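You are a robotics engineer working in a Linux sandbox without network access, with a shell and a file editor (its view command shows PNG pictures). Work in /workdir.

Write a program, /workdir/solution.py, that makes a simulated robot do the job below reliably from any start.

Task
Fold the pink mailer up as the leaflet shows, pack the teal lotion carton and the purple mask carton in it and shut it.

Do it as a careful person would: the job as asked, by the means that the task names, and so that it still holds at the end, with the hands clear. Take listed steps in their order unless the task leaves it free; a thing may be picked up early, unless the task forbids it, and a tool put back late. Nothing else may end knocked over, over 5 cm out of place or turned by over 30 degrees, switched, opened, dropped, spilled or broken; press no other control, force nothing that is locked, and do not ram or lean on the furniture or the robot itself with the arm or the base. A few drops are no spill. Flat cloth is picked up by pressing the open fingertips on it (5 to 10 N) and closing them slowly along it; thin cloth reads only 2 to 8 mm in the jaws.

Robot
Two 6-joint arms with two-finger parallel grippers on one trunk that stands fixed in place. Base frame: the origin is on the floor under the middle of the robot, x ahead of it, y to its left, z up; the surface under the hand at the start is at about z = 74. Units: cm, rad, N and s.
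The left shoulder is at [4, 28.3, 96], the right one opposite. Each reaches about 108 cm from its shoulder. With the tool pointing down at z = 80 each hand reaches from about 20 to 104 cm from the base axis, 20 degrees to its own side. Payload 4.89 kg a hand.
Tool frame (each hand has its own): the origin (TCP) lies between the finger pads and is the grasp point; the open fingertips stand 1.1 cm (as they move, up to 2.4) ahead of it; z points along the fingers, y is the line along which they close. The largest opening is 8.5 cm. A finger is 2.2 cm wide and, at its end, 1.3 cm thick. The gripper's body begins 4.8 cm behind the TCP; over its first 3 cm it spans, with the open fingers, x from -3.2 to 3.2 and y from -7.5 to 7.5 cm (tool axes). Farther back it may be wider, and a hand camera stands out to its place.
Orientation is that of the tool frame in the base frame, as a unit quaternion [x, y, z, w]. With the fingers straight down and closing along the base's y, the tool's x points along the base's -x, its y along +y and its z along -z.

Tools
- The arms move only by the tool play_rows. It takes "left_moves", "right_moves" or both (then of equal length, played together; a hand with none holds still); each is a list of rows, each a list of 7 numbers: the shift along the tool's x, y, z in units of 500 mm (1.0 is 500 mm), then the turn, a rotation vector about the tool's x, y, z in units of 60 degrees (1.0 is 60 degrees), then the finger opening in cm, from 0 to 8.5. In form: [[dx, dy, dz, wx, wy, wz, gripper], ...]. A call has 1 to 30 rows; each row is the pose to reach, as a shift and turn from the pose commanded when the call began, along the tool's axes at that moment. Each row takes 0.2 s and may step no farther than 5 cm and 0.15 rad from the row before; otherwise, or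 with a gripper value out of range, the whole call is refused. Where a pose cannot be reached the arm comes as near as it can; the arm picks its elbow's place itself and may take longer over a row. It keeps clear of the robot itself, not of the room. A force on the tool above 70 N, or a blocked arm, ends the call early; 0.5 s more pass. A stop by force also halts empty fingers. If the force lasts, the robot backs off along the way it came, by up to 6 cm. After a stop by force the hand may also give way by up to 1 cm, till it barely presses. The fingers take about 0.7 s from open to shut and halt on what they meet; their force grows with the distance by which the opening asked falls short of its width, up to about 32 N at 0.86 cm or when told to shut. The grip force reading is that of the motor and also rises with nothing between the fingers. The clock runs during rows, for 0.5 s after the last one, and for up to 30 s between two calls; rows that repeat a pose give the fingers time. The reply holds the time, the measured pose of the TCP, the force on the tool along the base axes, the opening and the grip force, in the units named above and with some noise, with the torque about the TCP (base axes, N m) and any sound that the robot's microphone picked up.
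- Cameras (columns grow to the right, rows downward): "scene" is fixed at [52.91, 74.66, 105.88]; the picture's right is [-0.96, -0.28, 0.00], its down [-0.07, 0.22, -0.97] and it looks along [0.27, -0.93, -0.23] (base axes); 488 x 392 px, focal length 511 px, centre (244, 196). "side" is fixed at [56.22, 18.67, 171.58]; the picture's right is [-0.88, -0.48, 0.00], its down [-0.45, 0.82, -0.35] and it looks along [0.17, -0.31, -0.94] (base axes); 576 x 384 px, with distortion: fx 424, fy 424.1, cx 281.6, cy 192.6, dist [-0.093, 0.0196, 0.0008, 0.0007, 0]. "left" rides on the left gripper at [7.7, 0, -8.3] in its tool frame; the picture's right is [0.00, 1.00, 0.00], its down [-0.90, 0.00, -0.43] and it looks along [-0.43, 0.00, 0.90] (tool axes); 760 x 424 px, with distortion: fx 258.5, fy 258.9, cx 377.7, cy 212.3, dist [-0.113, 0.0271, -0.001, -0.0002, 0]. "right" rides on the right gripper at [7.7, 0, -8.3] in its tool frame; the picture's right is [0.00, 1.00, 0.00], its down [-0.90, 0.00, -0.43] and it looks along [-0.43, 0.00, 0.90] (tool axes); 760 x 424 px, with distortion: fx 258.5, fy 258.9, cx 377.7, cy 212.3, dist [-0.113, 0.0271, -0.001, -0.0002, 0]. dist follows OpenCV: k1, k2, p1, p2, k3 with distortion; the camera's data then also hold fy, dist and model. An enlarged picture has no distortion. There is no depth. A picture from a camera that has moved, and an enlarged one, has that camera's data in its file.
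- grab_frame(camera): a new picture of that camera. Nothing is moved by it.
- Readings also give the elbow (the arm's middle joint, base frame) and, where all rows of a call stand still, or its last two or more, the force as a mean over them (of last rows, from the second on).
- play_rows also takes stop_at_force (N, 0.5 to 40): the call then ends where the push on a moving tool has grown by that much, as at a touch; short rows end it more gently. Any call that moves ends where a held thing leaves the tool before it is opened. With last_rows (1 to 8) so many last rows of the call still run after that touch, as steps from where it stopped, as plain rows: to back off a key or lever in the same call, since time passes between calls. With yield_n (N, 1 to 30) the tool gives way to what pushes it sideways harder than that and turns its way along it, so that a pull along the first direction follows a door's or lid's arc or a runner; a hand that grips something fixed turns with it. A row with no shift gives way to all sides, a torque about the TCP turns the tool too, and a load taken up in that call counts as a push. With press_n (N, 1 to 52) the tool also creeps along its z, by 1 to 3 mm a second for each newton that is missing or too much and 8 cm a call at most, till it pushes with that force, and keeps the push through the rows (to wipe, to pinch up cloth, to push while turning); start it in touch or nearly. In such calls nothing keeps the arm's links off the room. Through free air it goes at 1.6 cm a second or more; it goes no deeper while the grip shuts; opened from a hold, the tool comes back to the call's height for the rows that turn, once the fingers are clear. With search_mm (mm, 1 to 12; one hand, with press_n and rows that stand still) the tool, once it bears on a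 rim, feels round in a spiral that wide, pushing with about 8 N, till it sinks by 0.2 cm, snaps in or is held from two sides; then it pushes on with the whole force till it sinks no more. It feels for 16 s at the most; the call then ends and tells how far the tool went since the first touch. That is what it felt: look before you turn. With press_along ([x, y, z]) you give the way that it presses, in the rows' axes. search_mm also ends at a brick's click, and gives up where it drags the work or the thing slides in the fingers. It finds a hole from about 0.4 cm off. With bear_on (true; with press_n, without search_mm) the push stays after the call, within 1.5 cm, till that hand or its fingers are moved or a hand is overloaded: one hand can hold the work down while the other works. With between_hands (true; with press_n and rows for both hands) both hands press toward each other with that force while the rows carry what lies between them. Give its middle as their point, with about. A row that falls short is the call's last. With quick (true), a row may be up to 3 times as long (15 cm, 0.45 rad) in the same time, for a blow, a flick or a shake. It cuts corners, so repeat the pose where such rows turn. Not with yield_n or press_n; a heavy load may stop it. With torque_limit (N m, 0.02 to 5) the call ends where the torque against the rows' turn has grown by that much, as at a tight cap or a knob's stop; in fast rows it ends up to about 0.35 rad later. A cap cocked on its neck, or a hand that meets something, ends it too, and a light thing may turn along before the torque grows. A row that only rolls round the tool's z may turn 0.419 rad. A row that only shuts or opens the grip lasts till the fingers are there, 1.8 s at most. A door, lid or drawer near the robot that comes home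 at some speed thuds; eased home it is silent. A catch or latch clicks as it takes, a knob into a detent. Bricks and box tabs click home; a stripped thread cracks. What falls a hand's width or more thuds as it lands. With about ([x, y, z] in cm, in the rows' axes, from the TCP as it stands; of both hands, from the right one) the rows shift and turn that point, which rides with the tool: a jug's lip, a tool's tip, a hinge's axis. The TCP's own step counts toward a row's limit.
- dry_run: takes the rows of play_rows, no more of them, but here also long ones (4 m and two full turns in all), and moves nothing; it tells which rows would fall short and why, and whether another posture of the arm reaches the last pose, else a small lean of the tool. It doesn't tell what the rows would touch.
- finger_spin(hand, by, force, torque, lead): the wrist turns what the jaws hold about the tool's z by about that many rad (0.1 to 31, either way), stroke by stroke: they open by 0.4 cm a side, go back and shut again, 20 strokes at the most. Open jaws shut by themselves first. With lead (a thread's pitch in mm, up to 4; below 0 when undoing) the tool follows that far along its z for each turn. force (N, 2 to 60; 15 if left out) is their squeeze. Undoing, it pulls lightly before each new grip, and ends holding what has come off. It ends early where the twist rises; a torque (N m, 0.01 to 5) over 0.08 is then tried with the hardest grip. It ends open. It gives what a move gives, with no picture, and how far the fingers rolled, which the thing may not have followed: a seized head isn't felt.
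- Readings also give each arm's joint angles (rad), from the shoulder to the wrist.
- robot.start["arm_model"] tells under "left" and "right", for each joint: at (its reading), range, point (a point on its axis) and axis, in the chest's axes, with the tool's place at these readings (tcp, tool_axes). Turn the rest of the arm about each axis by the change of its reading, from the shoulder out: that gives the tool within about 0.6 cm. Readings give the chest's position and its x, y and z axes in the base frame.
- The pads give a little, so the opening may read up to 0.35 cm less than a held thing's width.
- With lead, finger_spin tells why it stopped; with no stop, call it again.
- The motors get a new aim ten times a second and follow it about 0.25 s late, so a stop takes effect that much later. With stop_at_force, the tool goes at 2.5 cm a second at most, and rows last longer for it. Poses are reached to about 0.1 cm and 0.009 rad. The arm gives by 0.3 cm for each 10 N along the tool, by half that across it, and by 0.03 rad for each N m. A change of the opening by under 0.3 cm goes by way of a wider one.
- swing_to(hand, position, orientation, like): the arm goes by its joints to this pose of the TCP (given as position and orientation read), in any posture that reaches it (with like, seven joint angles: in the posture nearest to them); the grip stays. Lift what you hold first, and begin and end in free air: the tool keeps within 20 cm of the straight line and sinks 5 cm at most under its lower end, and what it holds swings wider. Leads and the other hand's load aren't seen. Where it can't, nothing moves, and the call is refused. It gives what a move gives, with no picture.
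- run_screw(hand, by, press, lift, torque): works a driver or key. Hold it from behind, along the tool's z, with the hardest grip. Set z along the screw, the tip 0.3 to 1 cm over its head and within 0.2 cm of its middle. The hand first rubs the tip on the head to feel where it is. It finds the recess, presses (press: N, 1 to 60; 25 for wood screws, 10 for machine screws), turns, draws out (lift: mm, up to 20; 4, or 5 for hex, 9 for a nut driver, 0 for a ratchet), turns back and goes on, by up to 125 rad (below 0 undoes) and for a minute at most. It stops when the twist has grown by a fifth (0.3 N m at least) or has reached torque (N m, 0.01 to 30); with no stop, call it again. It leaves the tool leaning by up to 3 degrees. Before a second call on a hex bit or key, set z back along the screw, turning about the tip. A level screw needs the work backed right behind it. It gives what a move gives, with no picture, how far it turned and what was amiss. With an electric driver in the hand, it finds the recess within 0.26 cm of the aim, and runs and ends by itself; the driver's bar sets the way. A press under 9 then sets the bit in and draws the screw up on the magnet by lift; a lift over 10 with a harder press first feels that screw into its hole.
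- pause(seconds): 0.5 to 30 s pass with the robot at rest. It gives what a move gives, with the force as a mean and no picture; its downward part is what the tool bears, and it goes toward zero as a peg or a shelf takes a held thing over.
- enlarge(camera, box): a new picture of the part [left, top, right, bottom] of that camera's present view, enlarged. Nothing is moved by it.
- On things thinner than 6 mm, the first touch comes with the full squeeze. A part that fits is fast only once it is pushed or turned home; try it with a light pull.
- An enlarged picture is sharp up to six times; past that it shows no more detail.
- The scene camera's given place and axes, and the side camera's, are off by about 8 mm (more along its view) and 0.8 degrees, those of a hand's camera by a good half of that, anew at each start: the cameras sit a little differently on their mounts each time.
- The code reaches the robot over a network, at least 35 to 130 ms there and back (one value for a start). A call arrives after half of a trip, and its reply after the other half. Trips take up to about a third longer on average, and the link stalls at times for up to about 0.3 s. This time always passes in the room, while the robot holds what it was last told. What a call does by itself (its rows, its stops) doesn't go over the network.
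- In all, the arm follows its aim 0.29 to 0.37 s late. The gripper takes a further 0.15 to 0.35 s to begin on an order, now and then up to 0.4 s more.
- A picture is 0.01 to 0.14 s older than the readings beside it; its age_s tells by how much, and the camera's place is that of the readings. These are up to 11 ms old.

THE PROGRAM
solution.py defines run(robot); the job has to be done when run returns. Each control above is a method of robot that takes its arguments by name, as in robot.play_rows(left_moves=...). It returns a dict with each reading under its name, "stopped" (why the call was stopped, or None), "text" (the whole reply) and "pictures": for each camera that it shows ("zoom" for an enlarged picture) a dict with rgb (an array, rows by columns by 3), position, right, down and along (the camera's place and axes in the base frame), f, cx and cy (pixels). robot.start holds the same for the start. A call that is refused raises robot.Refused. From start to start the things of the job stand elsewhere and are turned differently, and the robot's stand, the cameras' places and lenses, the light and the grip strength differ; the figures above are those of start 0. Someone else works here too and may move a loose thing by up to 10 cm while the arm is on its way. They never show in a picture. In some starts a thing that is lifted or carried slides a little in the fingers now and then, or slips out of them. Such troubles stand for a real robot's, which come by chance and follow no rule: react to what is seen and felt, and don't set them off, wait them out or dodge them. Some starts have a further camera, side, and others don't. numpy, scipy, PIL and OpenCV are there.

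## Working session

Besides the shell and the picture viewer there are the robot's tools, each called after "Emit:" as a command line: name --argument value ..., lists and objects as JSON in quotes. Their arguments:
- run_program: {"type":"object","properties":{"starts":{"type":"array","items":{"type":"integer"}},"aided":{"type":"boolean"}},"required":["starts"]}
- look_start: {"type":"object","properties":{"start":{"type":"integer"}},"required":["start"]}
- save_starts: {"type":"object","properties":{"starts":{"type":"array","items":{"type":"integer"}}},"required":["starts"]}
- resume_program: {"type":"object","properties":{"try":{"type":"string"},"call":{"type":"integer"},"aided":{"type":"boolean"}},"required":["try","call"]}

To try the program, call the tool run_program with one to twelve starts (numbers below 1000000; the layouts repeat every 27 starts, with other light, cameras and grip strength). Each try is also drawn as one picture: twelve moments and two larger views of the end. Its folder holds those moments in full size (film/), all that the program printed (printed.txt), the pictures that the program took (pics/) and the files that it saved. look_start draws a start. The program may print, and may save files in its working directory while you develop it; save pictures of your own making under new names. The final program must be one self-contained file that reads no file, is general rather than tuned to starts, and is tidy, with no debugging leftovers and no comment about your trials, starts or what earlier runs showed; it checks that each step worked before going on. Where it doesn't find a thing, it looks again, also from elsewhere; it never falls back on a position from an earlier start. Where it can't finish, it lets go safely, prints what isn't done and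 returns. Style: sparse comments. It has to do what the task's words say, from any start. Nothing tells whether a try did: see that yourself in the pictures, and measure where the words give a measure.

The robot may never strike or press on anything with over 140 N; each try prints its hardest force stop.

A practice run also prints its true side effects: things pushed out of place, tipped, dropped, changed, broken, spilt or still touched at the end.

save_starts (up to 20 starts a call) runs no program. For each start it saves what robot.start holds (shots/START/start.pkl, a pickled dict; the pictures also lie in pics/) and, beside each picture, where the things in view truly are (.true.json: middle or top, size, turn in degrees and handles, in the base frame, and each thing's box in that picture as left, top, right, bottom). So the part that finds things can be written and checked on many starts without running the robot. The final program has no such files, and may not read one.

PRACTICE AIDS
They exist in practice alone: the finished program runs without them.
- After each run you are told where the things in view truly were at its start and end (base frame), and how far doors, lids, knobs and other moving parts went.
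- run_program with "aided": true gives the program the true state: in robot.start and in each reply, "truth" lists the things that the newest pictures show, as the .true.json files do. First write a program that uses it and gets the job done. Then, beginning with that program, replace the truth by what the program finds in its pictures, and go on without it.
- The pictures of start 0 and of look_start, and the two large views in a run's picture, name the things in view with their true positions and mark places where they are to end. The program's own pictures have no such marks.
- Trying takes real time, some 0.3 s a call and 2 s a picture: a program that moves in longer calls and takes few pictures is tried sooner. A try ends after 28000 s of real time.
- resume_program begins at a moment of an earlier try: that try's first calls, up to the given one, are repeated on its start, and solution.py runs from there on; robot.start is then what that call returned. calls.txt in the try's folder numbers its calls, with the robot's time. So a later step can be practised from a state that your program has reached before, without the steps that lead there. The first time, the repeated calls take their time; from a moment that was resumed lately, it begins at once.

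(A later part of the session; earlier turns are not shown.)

```bash
cd /workdir; sed -n 1,420p dev/job.py
```

```text
SURVEY = [((22, 62, 37), (-90, 10, 0)), ((22, 76, 34), (0, 0, 90)), ((22, 76, 34), (0, 0, -90))]
SECOND_SURVEY = [((36, 60, 40), (-90, 15, 0)), ((13, 64, 41), (-90, 15, 0)), ((34, 72, 37), (0, 0, 90))]
PRESS_POINTS = [(18.5, 0), (-18.5, 0), (12, 0), (-12, 0), (0, -8.5), (6, -8.5), (-6, -8.5), (0, 23.5),
                (5, 18.5), (-5, 18.5), (0, 13), (6, 8), (-6, 8), (6, 0), (-6, 0)]
MIDDLE = (0, 4.5, 0)
FREE = {'x': 9, 'y': 9, 'yaw': 20}
ROLLED = {'outer': 90, 'top': 84, 'inner': 96, 'front ear': 90, 'back ear': 90}
LIDS = [{'lid': a, 'flap': b} for a, b in ((90, 88), (0, 45), (30, 50), (58, 65), (0, 0), (25, 0), (55, 0))]


def flap_crease(lid):
    return vec(5.3 - 9.96 * sin(lid), 6.22 + 9.96 * cos(lid))


def within_reach(side, p):
    return np.hypot(p[0] - 4, p[1] + 28.3 * side) < 91


def on_side(side, angles):
    return {f'{HAND[side]} {part}': angle for part, angle in angles.items()}


def looseness(state):
    """How far each entry of the mailer's state may be from what is expected."""
    spread = dict(FREE)
    for wall in ('front', 'back'):
        if state.get(wall):
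            spread[wall] = 8
            spread.update({f'{h} {wall} ear': 12 for h in HANDS if not state.get(h + ' outer')})
    if state.get('back'):
        spread.update({part: 12 if abs(state.get(part, 0)) > 20 else 2 for part in ('lid', 'flap', 'left wing', 'right wing')})
    spread.update({h + ' outer': 4 for h in HANDS if state.get(h + ' outer')})
    return spread


def near(a, b, distance, angle):
    return np.linalg.norm((a.origin - b.origin)[:2]) < distance and abs(wrap(a.yaw - b.yaw)) < angle


class Job:
    def __init__(self, robot):
        self.robot, self.arms = robot, Arms(robot)
        self.cameras = {h: Camera() for h in HANDS}
        self.top, self.cartons = 74., {}
        self.spot = self.mailer = self.leaflet = self.taken = None

    # Looking

    def look(self, *hands):
        return [View(self.robot.grab_frame(camera=h)['pictures'][h], self.cameras[h]) for h in hands or HANDS]

    def tour(self, stops):
        views, floor = [], Place([0, 0, self.top])
        for point, lean in stops:
            self.arms.both(*([tip(floor.on(side).at(*point), floor.on(side).tool(*lean))] for side in HAND), step=4.5, settle=2)
            views += self.look()
        return views

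    def survey(self):
        """Find the blank, calibrate both hand cameras on its outline, then find the rest."""
        anywhere = {'x': 78, 'y': 0, 'z': self.top, 'yaw': 0}
        for stops in (SURVEY, SECOND_SURVEY, SURVEY):
            views = self.tour(stops)
            for camera in self.cameras.values():
                camera.mount = np.zeros(6)
            guess = search(MAILER, views, anywhere, np.arange(52, 102, 2.5), np.arange(-40, 41, 2.5), np.arange(0, 360, 10))
            self.mailer, quality = fit(MAILER, views, guess, FREE, calibrate=True)
            self.edge = table_edge(views, self.top)
            if quality > .65 and self.edge:
                break
        else:
            raise Trouble('the flat mailer or the table edge is not found')
        self.see_leaflet(views)
        self.home = self.leaflet
        known = Plan.cover(MAILER, self.mailer)
        for carton in (TEAL, PURPLE):
            self.cartons[carton] = anywhere
            self.find_carton(carton, views)
            known |= Plan.cover(carton, self.cartons[carton])
        self.clutter = Plan.clutter(views, self.top, known) & (Plan.x > self.edge + 1)
        blocked = Plan.y[self.clutter & (Plan.x < self.edge + 28) & (Plan.distance(known) > 4)]
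        right, left = blocked[blocked < -15].max(initial=-75), blocked[blocked > 15].min(initial=75)
        centre = np.clip(0, right + 41, left - 41) if left - right > 82 else (left + right) / 2
        self.spot = Place([self.edge + 7.6, centre, self.top], -90)
        self.reversed = Place([max(self.edge + 12.5, 72.5), centre, self.top], 90)

    def see_leaflet(self, views):
        guess = self.leaflet or {'x': self.edge + 43, 'y': 0, 'z': self.top, 'yaw': -90}
        xs, ys = (np.arange(-r, r + 1, 1.5) for r in ((12, 12) if self.leaflet else (19.5, 42)))
        guess = search(LEAFLET, views, guess, guess['x'] + xs, guess['y'] + ys, np.arange(-135, -44, 5))
        found, quality = fit(LEAFLET, views, guess, FREE)
        if quality > .5:
            self.leaflet = found
        return quality > .5

    def see_carton(self, carton, views, radius):
        state = self.cartons[carton]
        for wide in (False, True):
            if wide:
                xs, ys = (np.arange(max(state[k] - radius, a), min(state[k] + radius, b), 1.5) for k, a, b in (('x', 50, 112), ('y', -62, 62)))
                state = search(carton, views, state, xs, ys, np.arange(0, 180, 15))
            found, quality = fit(carton, views, state, FREE, reaches=(9, 6, 4, 3, 3))
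            if quality > .45 and agreement(carton, views, found) > 9:
                self.cartons[carton] = found
                return True
        return False

    def find_carton(self, carton, views):
        if not (self.see_carton(carton, views, 70) or any(self.see_carton(carton, self.tour(s), 70) for s in (SECOND_SURVEY, SURVEY))):
            raise Trouble(f'the {carton.name} is not found')

    def see_mailer(self, views, options=({},), radius=14):
        """Fit each set of crease angles and keep the one that the pictures bear out, the first if in doubt."""
        for wide in (False, True):
            fits = []
            for option in options:
                guess = {**self.mailer, **option}
                if wide:
                    steps = np.arange(-radius, radius + 1, 2.)
                    guess = search(MAILER, views, guess, guess['x'] + steps, guess['y'] + steps, guess['yaw'] + np.arange(-48, 49, 6))
                state, quality = fit(MAILER, views, guess, looseness(guess))
                fits.append((agreement(MAILER, views, state) + 4 * (not fits), quality, state))
            _, quality, state = max(fits, key=lambda f: f[0])
            if quality > .55:
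                self.mailer = state
                return True
        return False

    def locate(self, *options):
        """Stand by and find the mailer; from elsewhere if that fails."""
        self.stand_by()
        self.views = self.look()
        if not self.see_mailer(self.views, options or ({},)):
            self.views = self.tour(SECOND_SURVEY)
            self.stand_by()
            if not self.see_mailer(self.views, options or ({},), 24):
                raise Trouble('the mailer is not found in the shape expected')
        return place_of(self.mailer)

    def confirm(self, *hands):
        """The mailer's place once it is held; it must not have been moved since the last look."""
        before = place_of(self.mailer)
        if not self.see_mailer(self.look(*hands)):
            return before
        if not near(before, place_of(self.mailer), 1.6, 6):
            raise Trouble('the mailer has moved')
        return place_of(self.mailer)

    def glance(self, side, *options):
        """Look with one hand while the other holds on."""
        self.stand_by(side)
        if not self.see_mailer(self.look(HAND[side]), options):
            raise Trouble('the mailer is not seen')

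    # Common moves

    def stand_by(self, *sides):
        frames = [self.spot.on(side) for side in sides or HAND]
        self.arms.rest({HAND[f.side]: [tip(f.at(25, -8, 22), f.tool(-20, 25))] for f in frames})

    def retreat(self):
        """Put back what was taken, let go and back both hands out along their fingers, then up."""
        arms = self.arms
        if self.taken and arms.opening(self.taken[0]) > 2.5:
            hand, pose = self.taken
            rise = max(self.top + 11 - arms.aim[hand][0][2], 0)
            arms.move({hand: [shifted(arms.aim[hand], rise * UP), shifted(pose, 10 * UP), shifted(pose, 1.5 * UP)]}, step=2)
            arms.touch(hand, pose)
        self.taken = None
        for hand in sorted(HANDS, key=lambda h: -arms.aim[h][0][2]):
            p, R = arms.pose(hand)
            arms.aim[hand] = p, R, arms.aim[hand][2]
            if .1 < arms.opening(hand) < 6:
                arms.move({hand: [(p, R, max(arms.opening(hand) + 1, 2.5))]}, settle=2)
            out = backed(arms.aim[hand], 7)
            arms.move({hand: [out, shifted(out, UP * np.clip(self.top + 26 - out[0][2], 0, 16))]}, step=2)

    def persist(self, what, step, done, tries=3):
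        for _ in range(tries):
            try:
                step()
            except Trouble as trouble:
                print(f'{what}: {trouble}')
                self.retreat()
            if done():
                return
        raise Trouble(f'could not {what}')

    # Cartons

    def grasps(self, carton, state, leans):
        for lean in leans:
            for yaw in sorted((wrap(state['yaw']), wrap(state['yaw'] + 180)), key=abs):
                for side in sorted(HAND, key=lambda s: s * state['y']):
                    if abs(yaw) < 125:
                        yield HAND[side], yaw, lean

    def grasp_pose(self, carton, state, yaw, lean):
        frame = place_of({**state, 'yaw': yaw - 90})
        return tip(frame.at(0, -max(lean - 15, 0) / 8, .35 + 1.1 * sin(lean)), frame.tool(-90, lean), carton.width)

    def choose_grasp(self, carton, state, leans):
        for hand, yaw, lean in self.grasps(carton, state, leans):
            pose = self.grasp_pose(carton, state, yaw, lean)
            if self.arms.reaches(hand, shifted(pose, 9 * UP), pose):
                return hand, yaw, lean

    def pick(self, carton, leans):
        """Take the carton across its width; gives the hand and the tool's lean."""
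        arms, wide = self.arms, min(carton.width + 3, OPEN)
        state = self.cartons[carton]
        grasp = self.choose_grasp(carton, state, leans)
        if not grasp:
            raise Trouble(f'the {carton.name} is out of reach')
        hand, yaw, lean = grasp
        pose = (*self.grasp_pose(carton, state, yaw, lean)[:2], wide)
        arms.go(hand, shifted(pose, UP * 20 - 5 * vec(1, 0, 0)), shifted(pose, 9 * UP), settle=2)
        self.see_carton(carton, self.look(hand), 14)
        now = self.cartons[carton]
        yaw += (now['yaw'] - yaw + 90) % 180 - 90
        if np.hypot(now['x'] - state['x'], now['y'] - state['y']) > 2 or abs(yaw - grasp[1]) > 15:
            raise Trouble(f'the {carton.name} has moved')
        pose = (*self.grasp_pose(carton, now, yaw, lean)[:2], wide)
        arms.go(hand, shifted(pose, 3 * UP), step=2.5)
        arms.ease(hand, pose)
        if abs(arms.grip(hand, carton.width - 1) - carton.width) > .55:
            arms.grip(hand, wide)
            raise Trouble(f'the {carton.name} is not in the fingers')
        self.taken = hand, arms.aim[hand]
        arms.shift(hand, 3.5 * UP, step=1.5, carrying=True)
        return hand, lean

    def work_zone(self):
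        """Table cells over which the blank and the fingers will pass."""
        x, y = Plan.x - self.edge, Plan.y - self.spot.origin[1]
        zone = (np.abs(y) < 36) & (x < 12) | (np.hypot(x - 9.5, y) < 24.5)
        blank = place_of(self.mailer)
        for _ in range(8):
            way = self.plan_stroke(blank, self.reversed)[0]
            for blank in way:
                zone |= Plan.cover(MAILER, state_of(blank))
            if near(blank, self.reversed, 1, 2):
                break
        return zone

    def park(self, carton, zone):
        arms, state = self.arms, self.cartons[carton]
        room = np.minimum(Plan.distance(zone) - 1.5, Plan.distance(self.clutter) - 5.5)
        if self.leaflet:
            x, y = Plan.local(place_of(self.leaflet))
            room = np.minimum(room, np.maximum(np.abs(x) - LEAFLET.width / 2, -y) - 10)
        for other in set(self.cartons) - {carton}:
            room = np.minimum(room, Plan.distance(Plan.cover(other, self.cartons[other])) - 4)
        spots = [{**state, 'x': self.edge + x, 'y': y, 'yaw': 0} for x in range(12, 27, 2) for y in range(-58, 59, 2)]
        spots.sort(key=lambda s: np.hypot(s['x'] - state['x'], s['y'] - state['y']) - 30 * min(room[Plan.cover(carton, s)].min(), 0))
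        hand, lean = self.pick(carton, (carton.lean, 20, 30))
        spot = next((s for s in spots[:12] if arms.reaches(hand, self.grasp_pose(carton, s, 0, min(lean, carton.lean)))), spots[0])
        pose = (*self.grasp_pose(carton, spot, 0, lean)[:2], arms.aim[hand][2])
        arms.go(hand, shifted(pose, 3.5 * UP), shifted(pose, 1.5 * UP), step=2.5, carrying=True)
        arms.touch(hand, pose)
        self.cartons[carton], self.taken = spot, None
        arms.grip(hand, carton.width + 2)
        arms.shift(hand, 14 * UP)

    def clear_way(self):
        """Move aside each carton that is in the way or too far off to be taken for packing."""
        for carton in self.cartons:
            def clear():
                state = self.cartons[carton]
                return (Plan.distance(self.work_zone())[Plan.cover(carton, state)].min() > .5
                        and self.choose_grasp(carton, state, [carton.lean]))

            def moved():
                self.locate()
                self.find_carton(carton, self.views)
                return clear()

            if not clear():
                self.persist(f'move the {carton.name} aside', lambda: self.park(carton, self.work_zone()), moved, 4)

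    def put_in(self, carton):
        """The teal carton goes on the floor against the back wall, the purple one across it."""
        arms = self.arms
        hand, _ = self.pick(carton, [carton.lean])
        side, grip = -1 if hand == 'left' else 1, arms.aim[hand][2]
        y, z, lean, roll = (.4, .78, 10, 0) if carton is TEAL else (-.5, 4.1, 20, 90)

        def at(frame, x, y, z):
            return (*tip(frame.at(x, y, z), frame.tool(-90, lean, roll), carton.width)[:2], grip)

        frame = place_of(self.mailer).on(side)
        arms.go(hand, at(frame, 23, -1, 4.5), at(frame, 17, -1, 8.3), step=2.5, settle=2, carrying=True)
        self.see_mailer(self.look(HAND[-side]))
        frame = place_of(self.mailer).on(side)
        arms.go(hand, at(frame, 17, -1, 8.3), at(frame, 0, -1, 8.3), at(frame, 0, y, 7.8), step=2, carrying=True)
        arms.touch(hand, at(frame, 0, y, z), step=.6)
        if arms.pose(hand)[0][2] > at(frame, 0, y, z + .9)[0][2]:
            raise Trouble(f'the {carton.name} does not go in')
        self.taken = None
        arms.grip(hand, carton.width + 1)
        arms.go(hand, backed(arms.aim[hand], 2), backed(arms.aim[hand], 12), step=2)

    def is_inside(self, carton, box):
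        frame = box.on(-1 if box.origin[1] > 0 else 1)
        hand = HAND[frame.side]
        self.arms.go(hand, tip(frame.at(2, 1, 26), frame.tool(-90, 10)), settle=2)
        view, = self.look(hand)
        self.stand_by(frame.side)
        x, y = np.meshgrid(np.arange(-7.75, 8, .5), np.arange(-4.75, 5, .5))
        opening = box.origin + np.dstack([x, y, 0 * x + 6.2]) @ box.axes.T
        return sample(view.colours[carton.colour][0], view.project(opening)).sum() / 4 > 6

    def pack(self, carton):
        def packed():
            if self.is_inside(carton, self.locate()):
                return True
            self.find_carton(carton, self.views)

        self.see_carton(carton, self.views, 14)
        self.persist(f'pack the {carton.name}', lambda: self.put_in(carton), packed, 4)
        del self.cartons[carton]

    # Moving the mailer

    def plan_stroke(self, blank, goal):
        """Largest part of the way to the goal that two fingertips pressed on the blank can slide it."""
        start, end, turn = blank.at(*MIDDLE), goal.at(*MIDDLE), wrap(goal.yaw - blank.yaw)
        if np.linalg.norm(end - start) > 5 and abs(turn) > 15:
            turn = 0.
        best = None
        for part in np.linspace(1, .1, 10):
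            if abs(turn * part) > 62:
                continue
            way = []
            for t in np.linspace(0, part, 9):
                yaw = blank.yaw + turn * t
                way.append(Place(start + (end - start) * t - rz(yaw) @ MIDDLE, yaw))
            tracks = [np.array([w.at(x, y, CARD) for w in way]) for x, y in PRESS_POINTS]
            tracks = [t for t in tracks if t[:, 0].min() > self.edge + 2.5 and t[:, 0].max() < self.edge + 30]
            for a in [t for t in tracks if all(within_reach(-1, p) for p in t)]:
                for b in [t for t in tracks if all(within_reach(1, p) for p in t)]:
                    span = np.linalg.norm(a[0] - b[0])
                    score = part * min(span, 34) ** 1.5 + .01 * span
                    if (a - b)[:, 1].min() > 15 and (best is None or score > best[0]):
                        best = score, way, (a, b), turn * part
        if best is None:
            raise Trouble('the blank is out of reach')
        return best[1:]

    def slide(self, goal, stay=None):
        arms, blank = self.arms, place_of(self.mailer)
        way, tracks, turn = self.plan_stroke(blank, goal)
        ways = []
        for side, track in zip(HAND, tracks):
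            rolls = np.linspace(-turn / 2, turn / 2, len(track)) * side
            ways.append([against(p, UP, self.spot.on(side).tool(-45, 24, r)) for p, r in zip(track, rolls)])
        arms.both(*([shifted(w[0], 11 * UP)] for w in ways), settle=2)
        self.confirm()
        arms.both(*([shifted(w[0], 2.5 * UP)] for w in ways), step=2.5)
        if arms.move({h: [shifted(w[0], .6 * UP)] for h, w in zip(HANDS, ways)}, step=1, stop_at_force=5):
            raise Trouble('something lies on the blank')
        arms.both(*([shifted(w[0], -.75 * UP)] for w in ways), step=.4, settle=1)
        arms.both(*([shifted(p, -.75 * UP) for p in w[1:]] for w in ways), step=.8, settle=1)
        self.mailer.update(state_of(way[-1]))
        arms.run({h: [shifted(w[-1], rise * UP) for rise in (0, .8, 2, 10)] for h, w in zip(HANDS, ways) if h != stay})

    def catch(self):
        """Where along the leaflet the blank is caught under it, and how deep."""
        if self.leaflet:
            x, y, _ = place_of(self.leaflet).local(MAILER.rim(self.mailer)).T
            under = (np.abs(x) < LEAFLET.width / 2) & (y > 0)
            if under.any():
                return np.average(x[under], weights=y[under]), y[under].max()

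    def near_corner(self):
        firm = Plan.distance(~Plan.cover(MAILER, self.mailer)) > 1.6
        return vec(*Plan.grid[firm][np.argmin((Plan.x + .05 * np.abs(Plan.y - self.mailer['y']))[firm])], self.top + CARD / 2)

    def on_board(self, leaflet, along, side):
        """Pose with the fingertips against the foot of the leaflet's board."""
        board, slope = place_of(leaflet), LEAFLET.slope
        point = board.at(along, 2 * cos(slope), .4 + 2 * sin(slope))
        return against(point, board.dir(0, -sin(slope), cos(slope)), board.on(side).tool(-60, 42))

    def pull_free(self):
        """Draw the blank until a corner overhangs the table, pinch it there and push the leaflet off."""
        arms, blank, (along, depth) = self.arms, place_of(self.mailer), self.catch()
        side = 1 if place_of(self.leaflet).at(along, 0, 0)[1] > 0 else -1
        hand, pusher = HAND[side], HAND[-side]
        draw = max(self.near_corner()[0] - self.edge + 3.5, depth + self.leaflet['x'] - self.home['x'], 0)
        self.slide(Place(blank.origin - vec(1.35 * draw, 0, 0), blank.yaw), pusher)
        self.stand_by(side)
        views = self.look(hand)
        corner = self.see_mailer(views) and self.see_leaflet(views) and self.catch() and [self.near_corner()]
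        if not corner or corner[0][0] > self.edge - 2.4:
            return self.lift_off(pusher)
        for toward in (-60, -50, -40, -30):
            R = self.spot.on(side).tool(toward, 90, toward)
            pinch = (*tip(corner[0] + 1.1 * R[:, 2], R)[:2], 4)
            way = shifted(backed(pinch, 3), 12 * UP), backed(pinch, 3)
            if arms.reaches(hand, *way, pinch):
                break
        arms.go(hand, way[0])
        arms.ease(hand, way[1], pinch)
        self.pinch(hand)
        self.lift_off(pusher)
        along, depth = self.catch()
        push = self.on_board(self.leaflet, np.clip(along, -18, 18), -side)
        ahead = unit((push[0] - corner[0]) * [1, 1, 0])
        arms.go(pusher, shifted(push, 9 * UP - 3 * ahead), shifted(push, -2 * ahead), step=2.5)
        for k in np.linspace(0, depth + 2.5, 6):
            arms.touch(pusher, shifted(push, k * ahead), newtons=40, step=.4)
        arms.go(pusher, backed(arms.aim[pusher], 4), shifted(backed(arms.aim[pusher], 6), 10 * UP), step=2.5)
        self.let_go(hand, 4, 4)
        arms.shift(hand, 14 * UP)

    def put_leaflet_back(self):
        now, goal = ({HAND[side]: self.on_board(state, 12 * side, side) for side in HAND} for state in (self.leaflet, self.home))
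```

```bash
cd /workdir; sed -n 421,818p dev/job.py
```

```text
        self.arms.run({h: [shifted(pose, vec(-4, 0, 10)), shifted(pose, vec(-2, 0, 0))] for h, pose in now.items()})
        self.arms.move({h: [pose] for h, pose in goal.items()}, step=.7, stop_at_force=15)
        self.arms.run({h: [backed(self.arms.aim[h], 12)] for h in HANDS})

    def free_blank(self):
        def look():
            self.locate()
            return self.see_leaflet(self.views) or self.see_leaflet(self.tour(SURVEY[:1]))

        if self.catch():
            self.persist('free the blank from the leaflet', self.pull_free, lambda: look() and not self.catch(), 5)
            for _ in range(2):
                if self.leaflet['x'] < self.home['x'] - 2 or abs(self.leaflet['yaw'] - self.home['yaw']) > 10:
                    self.put_leaflet_back()
                    look()

    def bring_to_edge(self):
        def in_place():
            blank = self.locate()
            off = blank.origin - self.reversed.origin
            self.see_leaflet(self.views)
            for carton in self.cartons:
                self.see_carton(carton, self.views, 12)
            return abs(wrap(blank.yaw - self.reversed.yaw)) < 6 and abs(off[0]) < 1.5 and abs(off[1]) < 2.5

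        def stroke():
            self.free_blank()
            self.clear_way()
            self.slide(self.reversed)

        if not in_place():
            self.persist('slide the blank to the edge', stroke, in_place, 8)

    def carry(self):
        """Carry the mailer by its upright tuck flap to where its front wall overhangs the table."""
        arms, box, goal = self.arms, place_of(self.mailer), self.spot
        side = -1 if box.origin[1] > 0 else 1
        hand, turn = HAND[side], wrap(goal.yaw - box.yaw)
        if abs(turn) > 150 and turn * side > 0:
            turn -= 360 * side
        rolls = [wrap(box.yaw + k) for k in (0, 180)]
        R = rz(min(rolls, key=lambda r: max(abs(r), abs(r + turn)) - .3 * side * r)) @ DOWN
        flap = MAILER.point(self.mailer, 'flap', 0, 26.5)
        arms.go(hand, shifted(arms.aim[hand], 6 * UP), tip(flap + 6 * UP, R, OPEN), tip(flap + 1 * UP, R, OPEN))
        arms.ease(hand, tip(flap - 3.2 * UP, R, OPEN))
        self.pinch(hand)
        held = box.local(arms.aim[hand][0]) * [1, 0, 1] + [0, 5.45, 0]
        way = [(Place(goal.origin, box.yaw + turn * t).at(*held) + 1.2 * UP, rz(turn * t) @ R, SHUT) for t in np.linspace(0, 1, 2 + int(abs(turn) / 16))]
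        arms.go(hand, shifted(arms.aim[hand], 1.2 * UP), *way, shifted(way[-1], -1.2 * UP), step=1.6, turn=.1, settle=1, carrying=True)
        self.mailer.update(state_of(goal))
        arms.grip(hand, OPEN)
        arms.shift(hand, 7 * UP)

    def put_in_place(self, depth=3.5, angle=9):
        def in_place():
            off = place_of(self.mailer).origin - self.spot.origin
            return abs(off[0]) < depth and abs(off[1]) < 3.5 and abs(wrap(self.mailer['yaw'] - self.spot.yaw)) < angle

        if not in_place() and max(abs(self.mailer.get(part, 0)) for part in ('lid', 'flap')) < 15:
            self.persist('carry the mailer into place', self.carry, lambda: self.locate() and in_place(), 4)
        return place_of(self.mailer)

    # Holding

    def pinch(self, hand):
        if not .1 < self.arms.grip(hand, SHUT) < .7:
            raise Trouble('the card is not between the fingers')

    def hold_front(self, side, slack=3., height=2.8, opening=4.5):
        """The hand opposite the working side pinches the front wall and presses the box down."""
        box = self.put_in_place()
        arms, frame, hand = self.arms, box.on(side), HAND[-side]
        pose = (*tip(frame.at(-2.7, -5.15, height), frame.tool(180, 30, -90), 4.5)[:2], opening)
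        pose = swung(pose, box.at(0, -5.15, .12), box.dir(1, 0, 0), slack)
        lean = frame.dir(0, -6.1 * cos(min(self.mailer['front'] + slack, 90)), 0)
        arms.go(hand, shifted(backed(pose, 10), frame.dir(0, -1, 0)), shifted(backed(pose, 5), lean), step=2.5)
        arms.ease(hand, shifted(backed(pose, 2), lean), pose)
        self.pinch(hand)
        arms.bear(hand, 14)
        return self.confirm(HAND[side]).on(side)

    def hold_top(self, side):
        """Two fingertips press on a side wall's outer edge, clear of the lid."""
        arms, frame, hand = self.arms, self.put_in_place().on(side), HAND[side]
        pose = tip(frame.at(9.45, -1.2, 6.2), frame.tool(0, 18, 90), 5)
        arms.go(hand, shifted(pose, frame.dir(4, 0, 8)), shifted(pose, .8 * UP), step=2.5, settle=1)
        arms.bear(hand, 20)
        return self.confirm(HAND[-side]).on(-side)

    def lift_off(self, hand):
        pose = self.arms.aim[hand]
        self.arms.go(hand, shifted(pose, .8 * UP), shifted(pose, 2 * UP), shifted(backed(pose, 6), 8 * UP))

    def let_go(self, hand, opening=4.5, back=9):
        self.arms.grip(hand, opening)
        self.arms.go(hand, backed(self.arms.aim[hand], back), step=2.5)

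    # Folding

    def fold_wall(self, wall):
        """Lift the near wall where it overhangs the table and crease it well past upright."""
        arms, side = self.arms, -1 if self.mailer['y'] > 0 else 1
        pusher, holder = HAND[side], HAND[-side]
        length, x, low, overlap, turn = (21.45, -4.5, 56, 2.4, 180) if wall == 'back' else (6.05, -6.3, 35, 1.8, 0)
        frame = Place(place_of(self.mailer).origin, self.mailer['yaw'] - turn, side)
        hold = against(frame.at(-13.4, 2.3, CARD), UP, frame.tool(180, 56, 90))
        arms.go(holder, shifted(hold, 10 * UP), shifted(hold, 1 * UP), settle=1)
        arms.bear(holder, 22)
        frame = Place(self.confirm(pusher).origin, self.mailer['yaw'] - turn, side)

        def push(angle, radius):
            normal = frame.dir(0, -sin(angle), -cos(angle))
            point = frame.at(x, -5.15 - radius * cos(angle), .12 + radius * sin(angle)) + normal * .12
            return against(point, normal, frame.tool(-90, np.interp(angle, [35, 80, 95, 150], [35, low, low, 35])))

        far = length - overlap + .9
        under = shifted(push(0, far), -(1.45 * overlap + 1.2) * UP)
        before = shifted(under, frame.dir(0, -3.5, 0))
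        arms.go(pusher, shifted(before, 14 * UP), before, settle=1)
        arms.ease(pusher, under, short=1.2)
        arms.go(pusher, *[push(a, far) for a in (0, 15, 30, 45, 60, 75, 85)], *[push(a, 4.4) for a in range(90, 140, 8)], step=1.4)
        arms.go(pusher, push(165, 4.4), step=.4)
        arms.wait(10)
        arms.go(pusher, *[push(a, 4.4) for a in np.linspace(165, 70, 6)], backed(push(70, 4.4), 6), step=1.2)
        self.lift_off(holder)

    def raise_wall(self, wall):
        def fold():
            if wall == 'front':
                self.put_in_place(.7, 4)
            elif not self.mailer.get(wall):
                self.bring_to_edge()
            self.fold_wall(wall)

        def upright():
            ears = {f'{h} {wall} ear': -12 for h in HANDS}
            self.locate(*[{wall: a, **ears} for a in (88, 70, 45)], {wall: 0, **dict.fromkeys(ears, 0)})
            return self.mailer[wall] > 80

        self.persist(f'fold the {wall} wall up', fold, upright)

    def fold_ears(self, frame):
        arms, hand = self.arms, HAND[frame.side]

        def push(end, angle):
            toward, lean, roll, radius, z = (-20, 12, 0, 3.2, 2.4) if end < 0 else (
                np.interp(angle, [45, 75, 110, 145], v) for v in
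                ([0, -25, -55, -75], [48, 37, 26, 24], [90, 62, 25, 0], [3.9, 3.7, 3.2, 3.2], [1.9, 2.2, 2.4, 2.4]))
            normal = frame.dir(sin(angle), end * cos(angle), 0)
            point = frame.at(8.49 + radius * cos(angle), end * (5.3 - radius * sin(angle)), z) + normal * .12
            return against(point, normal, frame.tool(toward, lean, roll))

        start = shifted(push(1, -30), frame.dir(0, 2, 0))
        outside = shifted(start, frame.dir(6, 0, 1))
        arms.go(hand, shifted(outside, frame.dir(4, -6, 6)), outside, start, step=2.5)
        arms.go(hand, *[push(1, a) for a in np.linspace(-30, 158, 13)], step=.8)
        arms.wait(5)
        arms.go(hand, *[push(1, a) for a in (140, 120, 100, 80)], step=.45)
        arms.shift(hand, frame.dir(2.3, 0, 0))
        start = shifted(push(-1, -30), frame.dir(0, -2, 0))
        arms.go(hand, shifted(arms.aim[hand], frame.dir(0, -2, 7)), shifted(start, 7 * UP), start, step=2.5)
        arms.go(hand, *[push(-1, a) for a in np.linspace(-30, 158, 13)], step=.8)
        arms.wait(5)
        arms.go(hand, *[push(-1, a) for a in (140, 120, 100, 80)], step=.45)
        arms.go(hand, shifted(arms.aim[hand], frame.dir(1.5, 0, 0)), shifted(arms.aim[hand], frame.dir(3.5, 0, 7)), step=2)

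    def turn_ears_in(self, side):
        def fold():
            self.fold_ears(self.hold_front(side))
            self.let_go(HAND[-side])

        def folded():
            self.locate(*[on_side(side, {'front ear': a, 'back ear': b}) for a in (85, 20) for b in (85, 20)])
            return min(self.mailer[f'{HAND[side]} {wall} ear'] for wall in ('front', 'back')) > 60

        self.persist(f'fold the {HAND[side]} ears in', fold, folded)

    def right_back_wall(self, frame):
        """Push the lid from behind until the back wall stands upright."""
        arms, hand = self.arms, HAND[frame.side]

        def push(angle):
            normal = frame.dir(0, sin(angle), -cos(angle))
            return against(frame.at(10.8, 5.15 + 11 * cos(angle), 11 * sin(angle)) + normal * .12, normal, frame.tool(0, 50, 90))

        outside = frame.dir(5, 0, 2)
        arms.go(hand, shifted(push(58), outside), push(58), *[push(a) for a in (70, 80, 90, 96)], step=2.5, settle=1)
        arms.go(hand, push(80), shifted(push(80), outside), step=2.5)

    def nudge_ears(self, frame):
        """An ear that has sprung out would jam the rising wall."""
        arms, hand = self.arms, HAND[frame.side]
        for y, z in ((-1.8, 7), (1.8, 0)):
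            outside, inside = (against(frame.at(x, y, 2), frame.dir(1, 0, 0), frame.tool(-50, 28)) for x in (11, 7.9))
            arms.go(hand, shifted(outside, frame.dir(z / 3, 0, z)), outside, step=2.5)
            arms.go(hand, inside, step=.8, settle=2)
            arms.go(hand, shifted(inside, frame.dir(1.6, 0, 0)), step=.3)
        arms.go(hand, outside, shifted(outside, frame.dir(4, -2, 4)))

    def roll_side(self, frame):
        """Raise the side wall, roll its inner wall over and press the tab into its slot."""
        arms, hand, holder = self.arms, HAND[frame.side], HAND[-frame.side]

        def lead(x, z, lean, grip):
            """Pose with the tip of the finger nearer the box at (x, z)."""
            R = rotv(np.cross(UP, frame.dir(1, 0, 0)) * np.radians(lean)) @ frame.tool(-90, 10)
            return tip(frame.at(x, -.6, z) + frame.dir(cos(lean), 0, -sin(lean)) * (grip / 2 + .375), R, grip)

        def raising(angle):
            lean, grip = np.interp(angle, [20, 90], [45, 28]), np.interp(angle, [45, 90], [0, 5.5])
            return lead(8.82 + 10.2 * cos(angle) + .5 * sin(angle), 10.2 * sin(angle) - .3 * cos(angle) - .3, lean, grip)

        def tucking(angle):
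            lean, first = np.interp(angle, [0, 90, 135, 170], [28, 22, 12, 0]), min(angle, 90)
            gap = .12 + .375 * abs(cos(angle + lean))
            x = 8.82 - .68 * sin(first) - 4.1 * sin(angle) + gap * cos(angle)
            z = 6.22 + .68 * cos(first) + 4.1 * cos(angle) + gap * sin(angle)
            return lead(x, z + np.interp(angle, [150, 180], [-.3, .5]), lean, 5.5 if angle < 70 else min(5.5, (9.05 - x) / cos(lean) - .375))

        level = (*arms.pose(holder), SHUT)
        pivot = frame.at(-8.9 if self.mailer.get(holder + ' outer') else -21.5, 0, 0)
        tilt = np.degrees(5.6 / np.linalg.norm(frame.at(21.6, 0, 0) - pivot))
        half, full = (swung(level, pivot, np.cross(frame.dir(1, 0, 0), UP), a) for a in (tilt / 2, tilt))
        under = lead(19.4, 2.1, 45, SHUT)
        outside = shifted(under, frame.dir(5.5, 0, 0))
        arms.go(hand, shifted(outside, 8 * UP), outside)
        arms.go(holder, half, full, step=.6, settle=1)
        arms.go(hand, under, step=1.5)
        arms.go(holder, half, level, step=.6)
        arms.bear(holder, 16)
        arms.go(hand, *[raising(a) for a in range(20, 91, 10)], step=1.2)
        for part in ((15, 30, 45), (60, 75, 90), (105, 120, 135)):
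            arms.go(hand, *[tucking(a) for a in part], step=.5, settle=2)
        for rise in (0, .7, 1.4):
            for part in ((145, 155), (165, 172), (180,)):
                arms.go(hand, *[shifted(tucking(a), rise * UP) for a in part], step=.5, settle=2)
            if arms.grip(hand, .4) < 1.4:
                break
            arms.go(hand, *[shifted(tucking(a), (rise + .7) * UP) for a in (165, 150, 135)], step=.5, settle=2)
        else:
            raise Trouble('the inner wall has not rolled in')
        arms.shift(hand, -1.5 * UP, step=.3, settle=2)
        arms.grip(hand, 3)
        arms.shift(hand, 6.5 * UP, step=2)

    def press_home(self, frame):
        arms, hand = self.arms, HAND[frame.side]
        pose = tip(frame.at(8.45, -.6, 6.4), frame.tool(-90, 10))
        arms.go(hand, shifted(pose, 2 * UP), settle=3)
        arms.go(hand, shifted(pose, -.85 * UP), step=.4, settle=3)
        arms.go(hand, shifted(pose, 1 * UP), shifted(pose, 7 * UP), step=1.5)

    def lock_side(self, side):
        def roll():
            frame = self.hold_front(side)
            if not self.mailer.get(HAND[-side] + ' outer'):
                self.right_back_wall(frame)
            self.nudge_ears(frame)
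            self.roll_side(frame)
            self.let_go(HAND[-side])
            self.press_home(frame)

        def locked():
            others = [(0, 0, 0), (40, 0, 0), (50, 40, 40), (75, 50, 50)]
            self.locate(on_side(side, ROLLED), *[on_side(side, dict(zip(ROLLED, angles))) for angles in others])
            return self.mailer[HAND[side] + ' inner'] == ROLLED['inner'] and self.mailer[HAND[side] + ' outer'] > 85

        self.persist(f'lock the {HAND[side]} side wall', roll, locked)

    def fold_wing(self, frame):
        arms, hand = self.arms, HAND[frame.side]

        def push(angle, radius=4.3):
            normal = frame.dir(sin(angle), cos(angle), 0)
            point = frame.at(7.7 + radius * cos(angle), np.interp(angle, [100, 170], [4.8, 5.6]) - radius * sin(angle), 11.6) + normal * .12
            toward, lean, roll = (np.interp(angle, [0, 20, 60, 100, 150], v) for v in
                                  ([0, 0, -25, -60, -85], [50, 46, 34, 26, 28], [90, 90, 60, 25, 0]))
            return against(point, normal, frame.tool(toward, lean, roll))

        start = shifted(push(0), frame.dir(0, 2.6, 0))
        outside = shifted(start, frame.dir(5, 0, 2))
        arms.go(hand, shifted(outside, frame.dir(3, -4, 4)), outside, start, step=2.5)
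        for part in np.linspace(0, 180, 18).reshape(6, 3):
            arms.go(hand, *[push(a) for a in part], step=.8)
        arms.wait(4)
        out = shifted(push(85), frame.dir(2, 0, 0))
        arms.go(hand, *[push(a) for a in (160, 140, 120, 100, 85)], out, shifted(out, frame.dir(4, -3, 5)), step=1.2)

    def turn_wing_in(self, side):
        name = HAND[side] + ' wing'

        def fold():
            self.fold_wing(self.hold_front(side, -1.5, 3.9, 2.8))
            self.let_go(HAND[-side], 2.5)

        self.persist(f'fold the {name} in', fold, lambda: self.locate(*[{name: a} for a in (96, 60, 25, 0)]) and self.mailer[name] > 84)

    def lid_angle(self):
        return self.mailer['back'] + self.mailer.get('lid', 0) - 90

    def fold_flap(self, frame):
        arms, hand = self.arms, HAND[frame.side]

        def hold(lid, lean, grip=SHUT):
            y, z = flap_crease(lid) + 2.2 * vec(-sin(lean), cos(lean))
            return (*tip(frame.at(1.5, y, z), frame.tool(-90, lean, 90), 7)[:2], grip)

        lid = max(self.lid_angle(), 0)
        lean = np.clip(lid + self.mailer.get('flap', 0), 0, 75)
        pinch = hold(lid, lean, 7)
        arms.go(hand, shifted(backed(pinch, 8), frame.dir(8, -4, 0)), backed(pinch, 6), step=2.5)
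        arms.ease(hand, pinch)
        self.pinch(hand)
        way = [hold(lid + (-13 - lid) * t, lean + (81 - lean) * t) for t in np.linspace(0, 1, 13)]
        arms.go(hand, *way, step=1.5, turn=.1)
        arms.wait(8)
        arms.go(hand, hold(-8, 45), turn=.1)
        self.let_go(hand, 5)

    def shut_lid(self, frame):
        arms, hand = self.arms, HAND[frame.side]

        def jaws(lid, flap=None, lean=0.):
            """One fingertip on the lid behind the flap's crease, the other on the flap or wide open."""
            crease, below, grip = flap_crease(lid), np.interp(lid, [0, 40], [1.3, 2.4]), OPEN
            back = crease + below * vec(sin(lid), -cos(lid)) + .12 * vec(cos(lid), sin(lid))
            if flap is not None:
                a = lid + flap
                span = back - crease - vec(.12 * cos(a) - 3.4 * sin(a), .12 * sin(a) + 3.4 * cos(a))
                lean, grip = np.degrees(np.arctan2(span[1], span[0])), np.linalg.norm(span)
            y, z = back - grip / 2 * vec(cos(lean), sin(lean))
            return tip(frame.at(0, y, z - np.interp(lid, [20, 50], [0, .45])), frame.tool(-90, lean, 90), grip)

        first = min(self.lid_angle() - 8, 45)
        above = shifted(jaws(first, lean=12), 7.5 * UP)
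        arms.go(hand, shifted(above, frame.dir(8, -7, 2)), shifted(above, frame.dir(0, -4, 1)), above, step=2.5)
        arms.ease(hand, jaws(first))
        arms.go(hand, *[jaws(first + (50 - first) * t, lean=-14 * t ** .5) for t in np.linspace(0, 1, 7)], step=.8)
        for part in ((40, 52, 64, 75), (90, 100, 110)):
            arms.go(hand, *[jaws(50, a) for a in part], step=.5, turn=.07, settle=1)
        arms.go(hand, jaws(55, 110), jaws(60, 110), jaws(65, 108), step=.5, turn=.07, settle=1)
        arms.go(hand, jaws(66, lean=20), *[jaws(a, lean=10) for a in (72, 80, 86, 91)], step=.5, turn=.07)
        arms.wait(10)
        arms.go(hand, shifted(arms.aim[hand], 2 * UP), step=1)
        arms.shift(hand, 12 * UP)

    def right_front_wall(self, frame):
        """The tuck flap spreads the front wall on its way in; push it back against the flap."""
        arms, hand = self.arms, HAND[frame.side]
        outside, home = (against(frame.at(0, y, 4.2), frame.dir(0, -1, 0), frame.tool(-90, 30)) for y in (-8.5, -5.1))
        arms.go(hand, shifted(outside, 7 * UP), outside, step=2.5)
        arms.touch(hand, home, newtons=12, step=.5)
        arms.wait(2)
        arms.go(hand, outside, shifted(outside, 9 * UP), step=1.5)

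    def close(self):
        def shut():
            side = -1 if self.mailer['y'] > 0 else 1
            frame = self.hold_top(-side)
            if self.mailer.get('flap', 0) < 30:
                self.fold_flap(frame)
                self.glance(side, *LIDS[1:])
            if self.mailer['flap'] < 30:
                raise Trouble('the tuck flap is not folded')
            self.shut_lid(frame)
            self.glance(side, *LIDS)
            if self.mailer['lid'] > 75:
                self.right_front_wall(frame)
            self.lift_off(HAND[-side])

        self.persist('shut the lid', shut, lambda: self.locate(*LIDS) and self.mailer['lid'] > 75)

    def steps(self):
        yield 'find the things', self.survey
        for wall in ('back', 'front'):
            yield f'fold the {wall} wall up', lambda: self.raise_wall(wall)
        for side in (1, -1):
            yield f'fold the {HAND[side]} ears in', lambda: self.turn_ears_in(side)
        for side in (-1, 1):
            yield f'lock the {HAND[side]} side wall', lambda: self.lock_side(side)
        for carton in (TEAL, PURPLE):
            yield f'pack the {carton.name}', lambda: self.pack(carton)
        for side in (1, -1):
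            yield f'fold the {HAND[side]} wing in', lambda: self.turn_wing_in(side)
        yield 'shut the lid', self.close


def run(robot):
    job = Job(robot)
    steps = job.steps()
    for what, step in steps:
        try:
            step()
        except (Trouble, robot.Refused) as trouble:
            print(f'Stopped: {trouble}. Not done: ' + ', '.join([what] + [later for later, _ in steps]) + '.')
            job.retreat()
            return
    print('The mailer is folded, packed and shut.')
```

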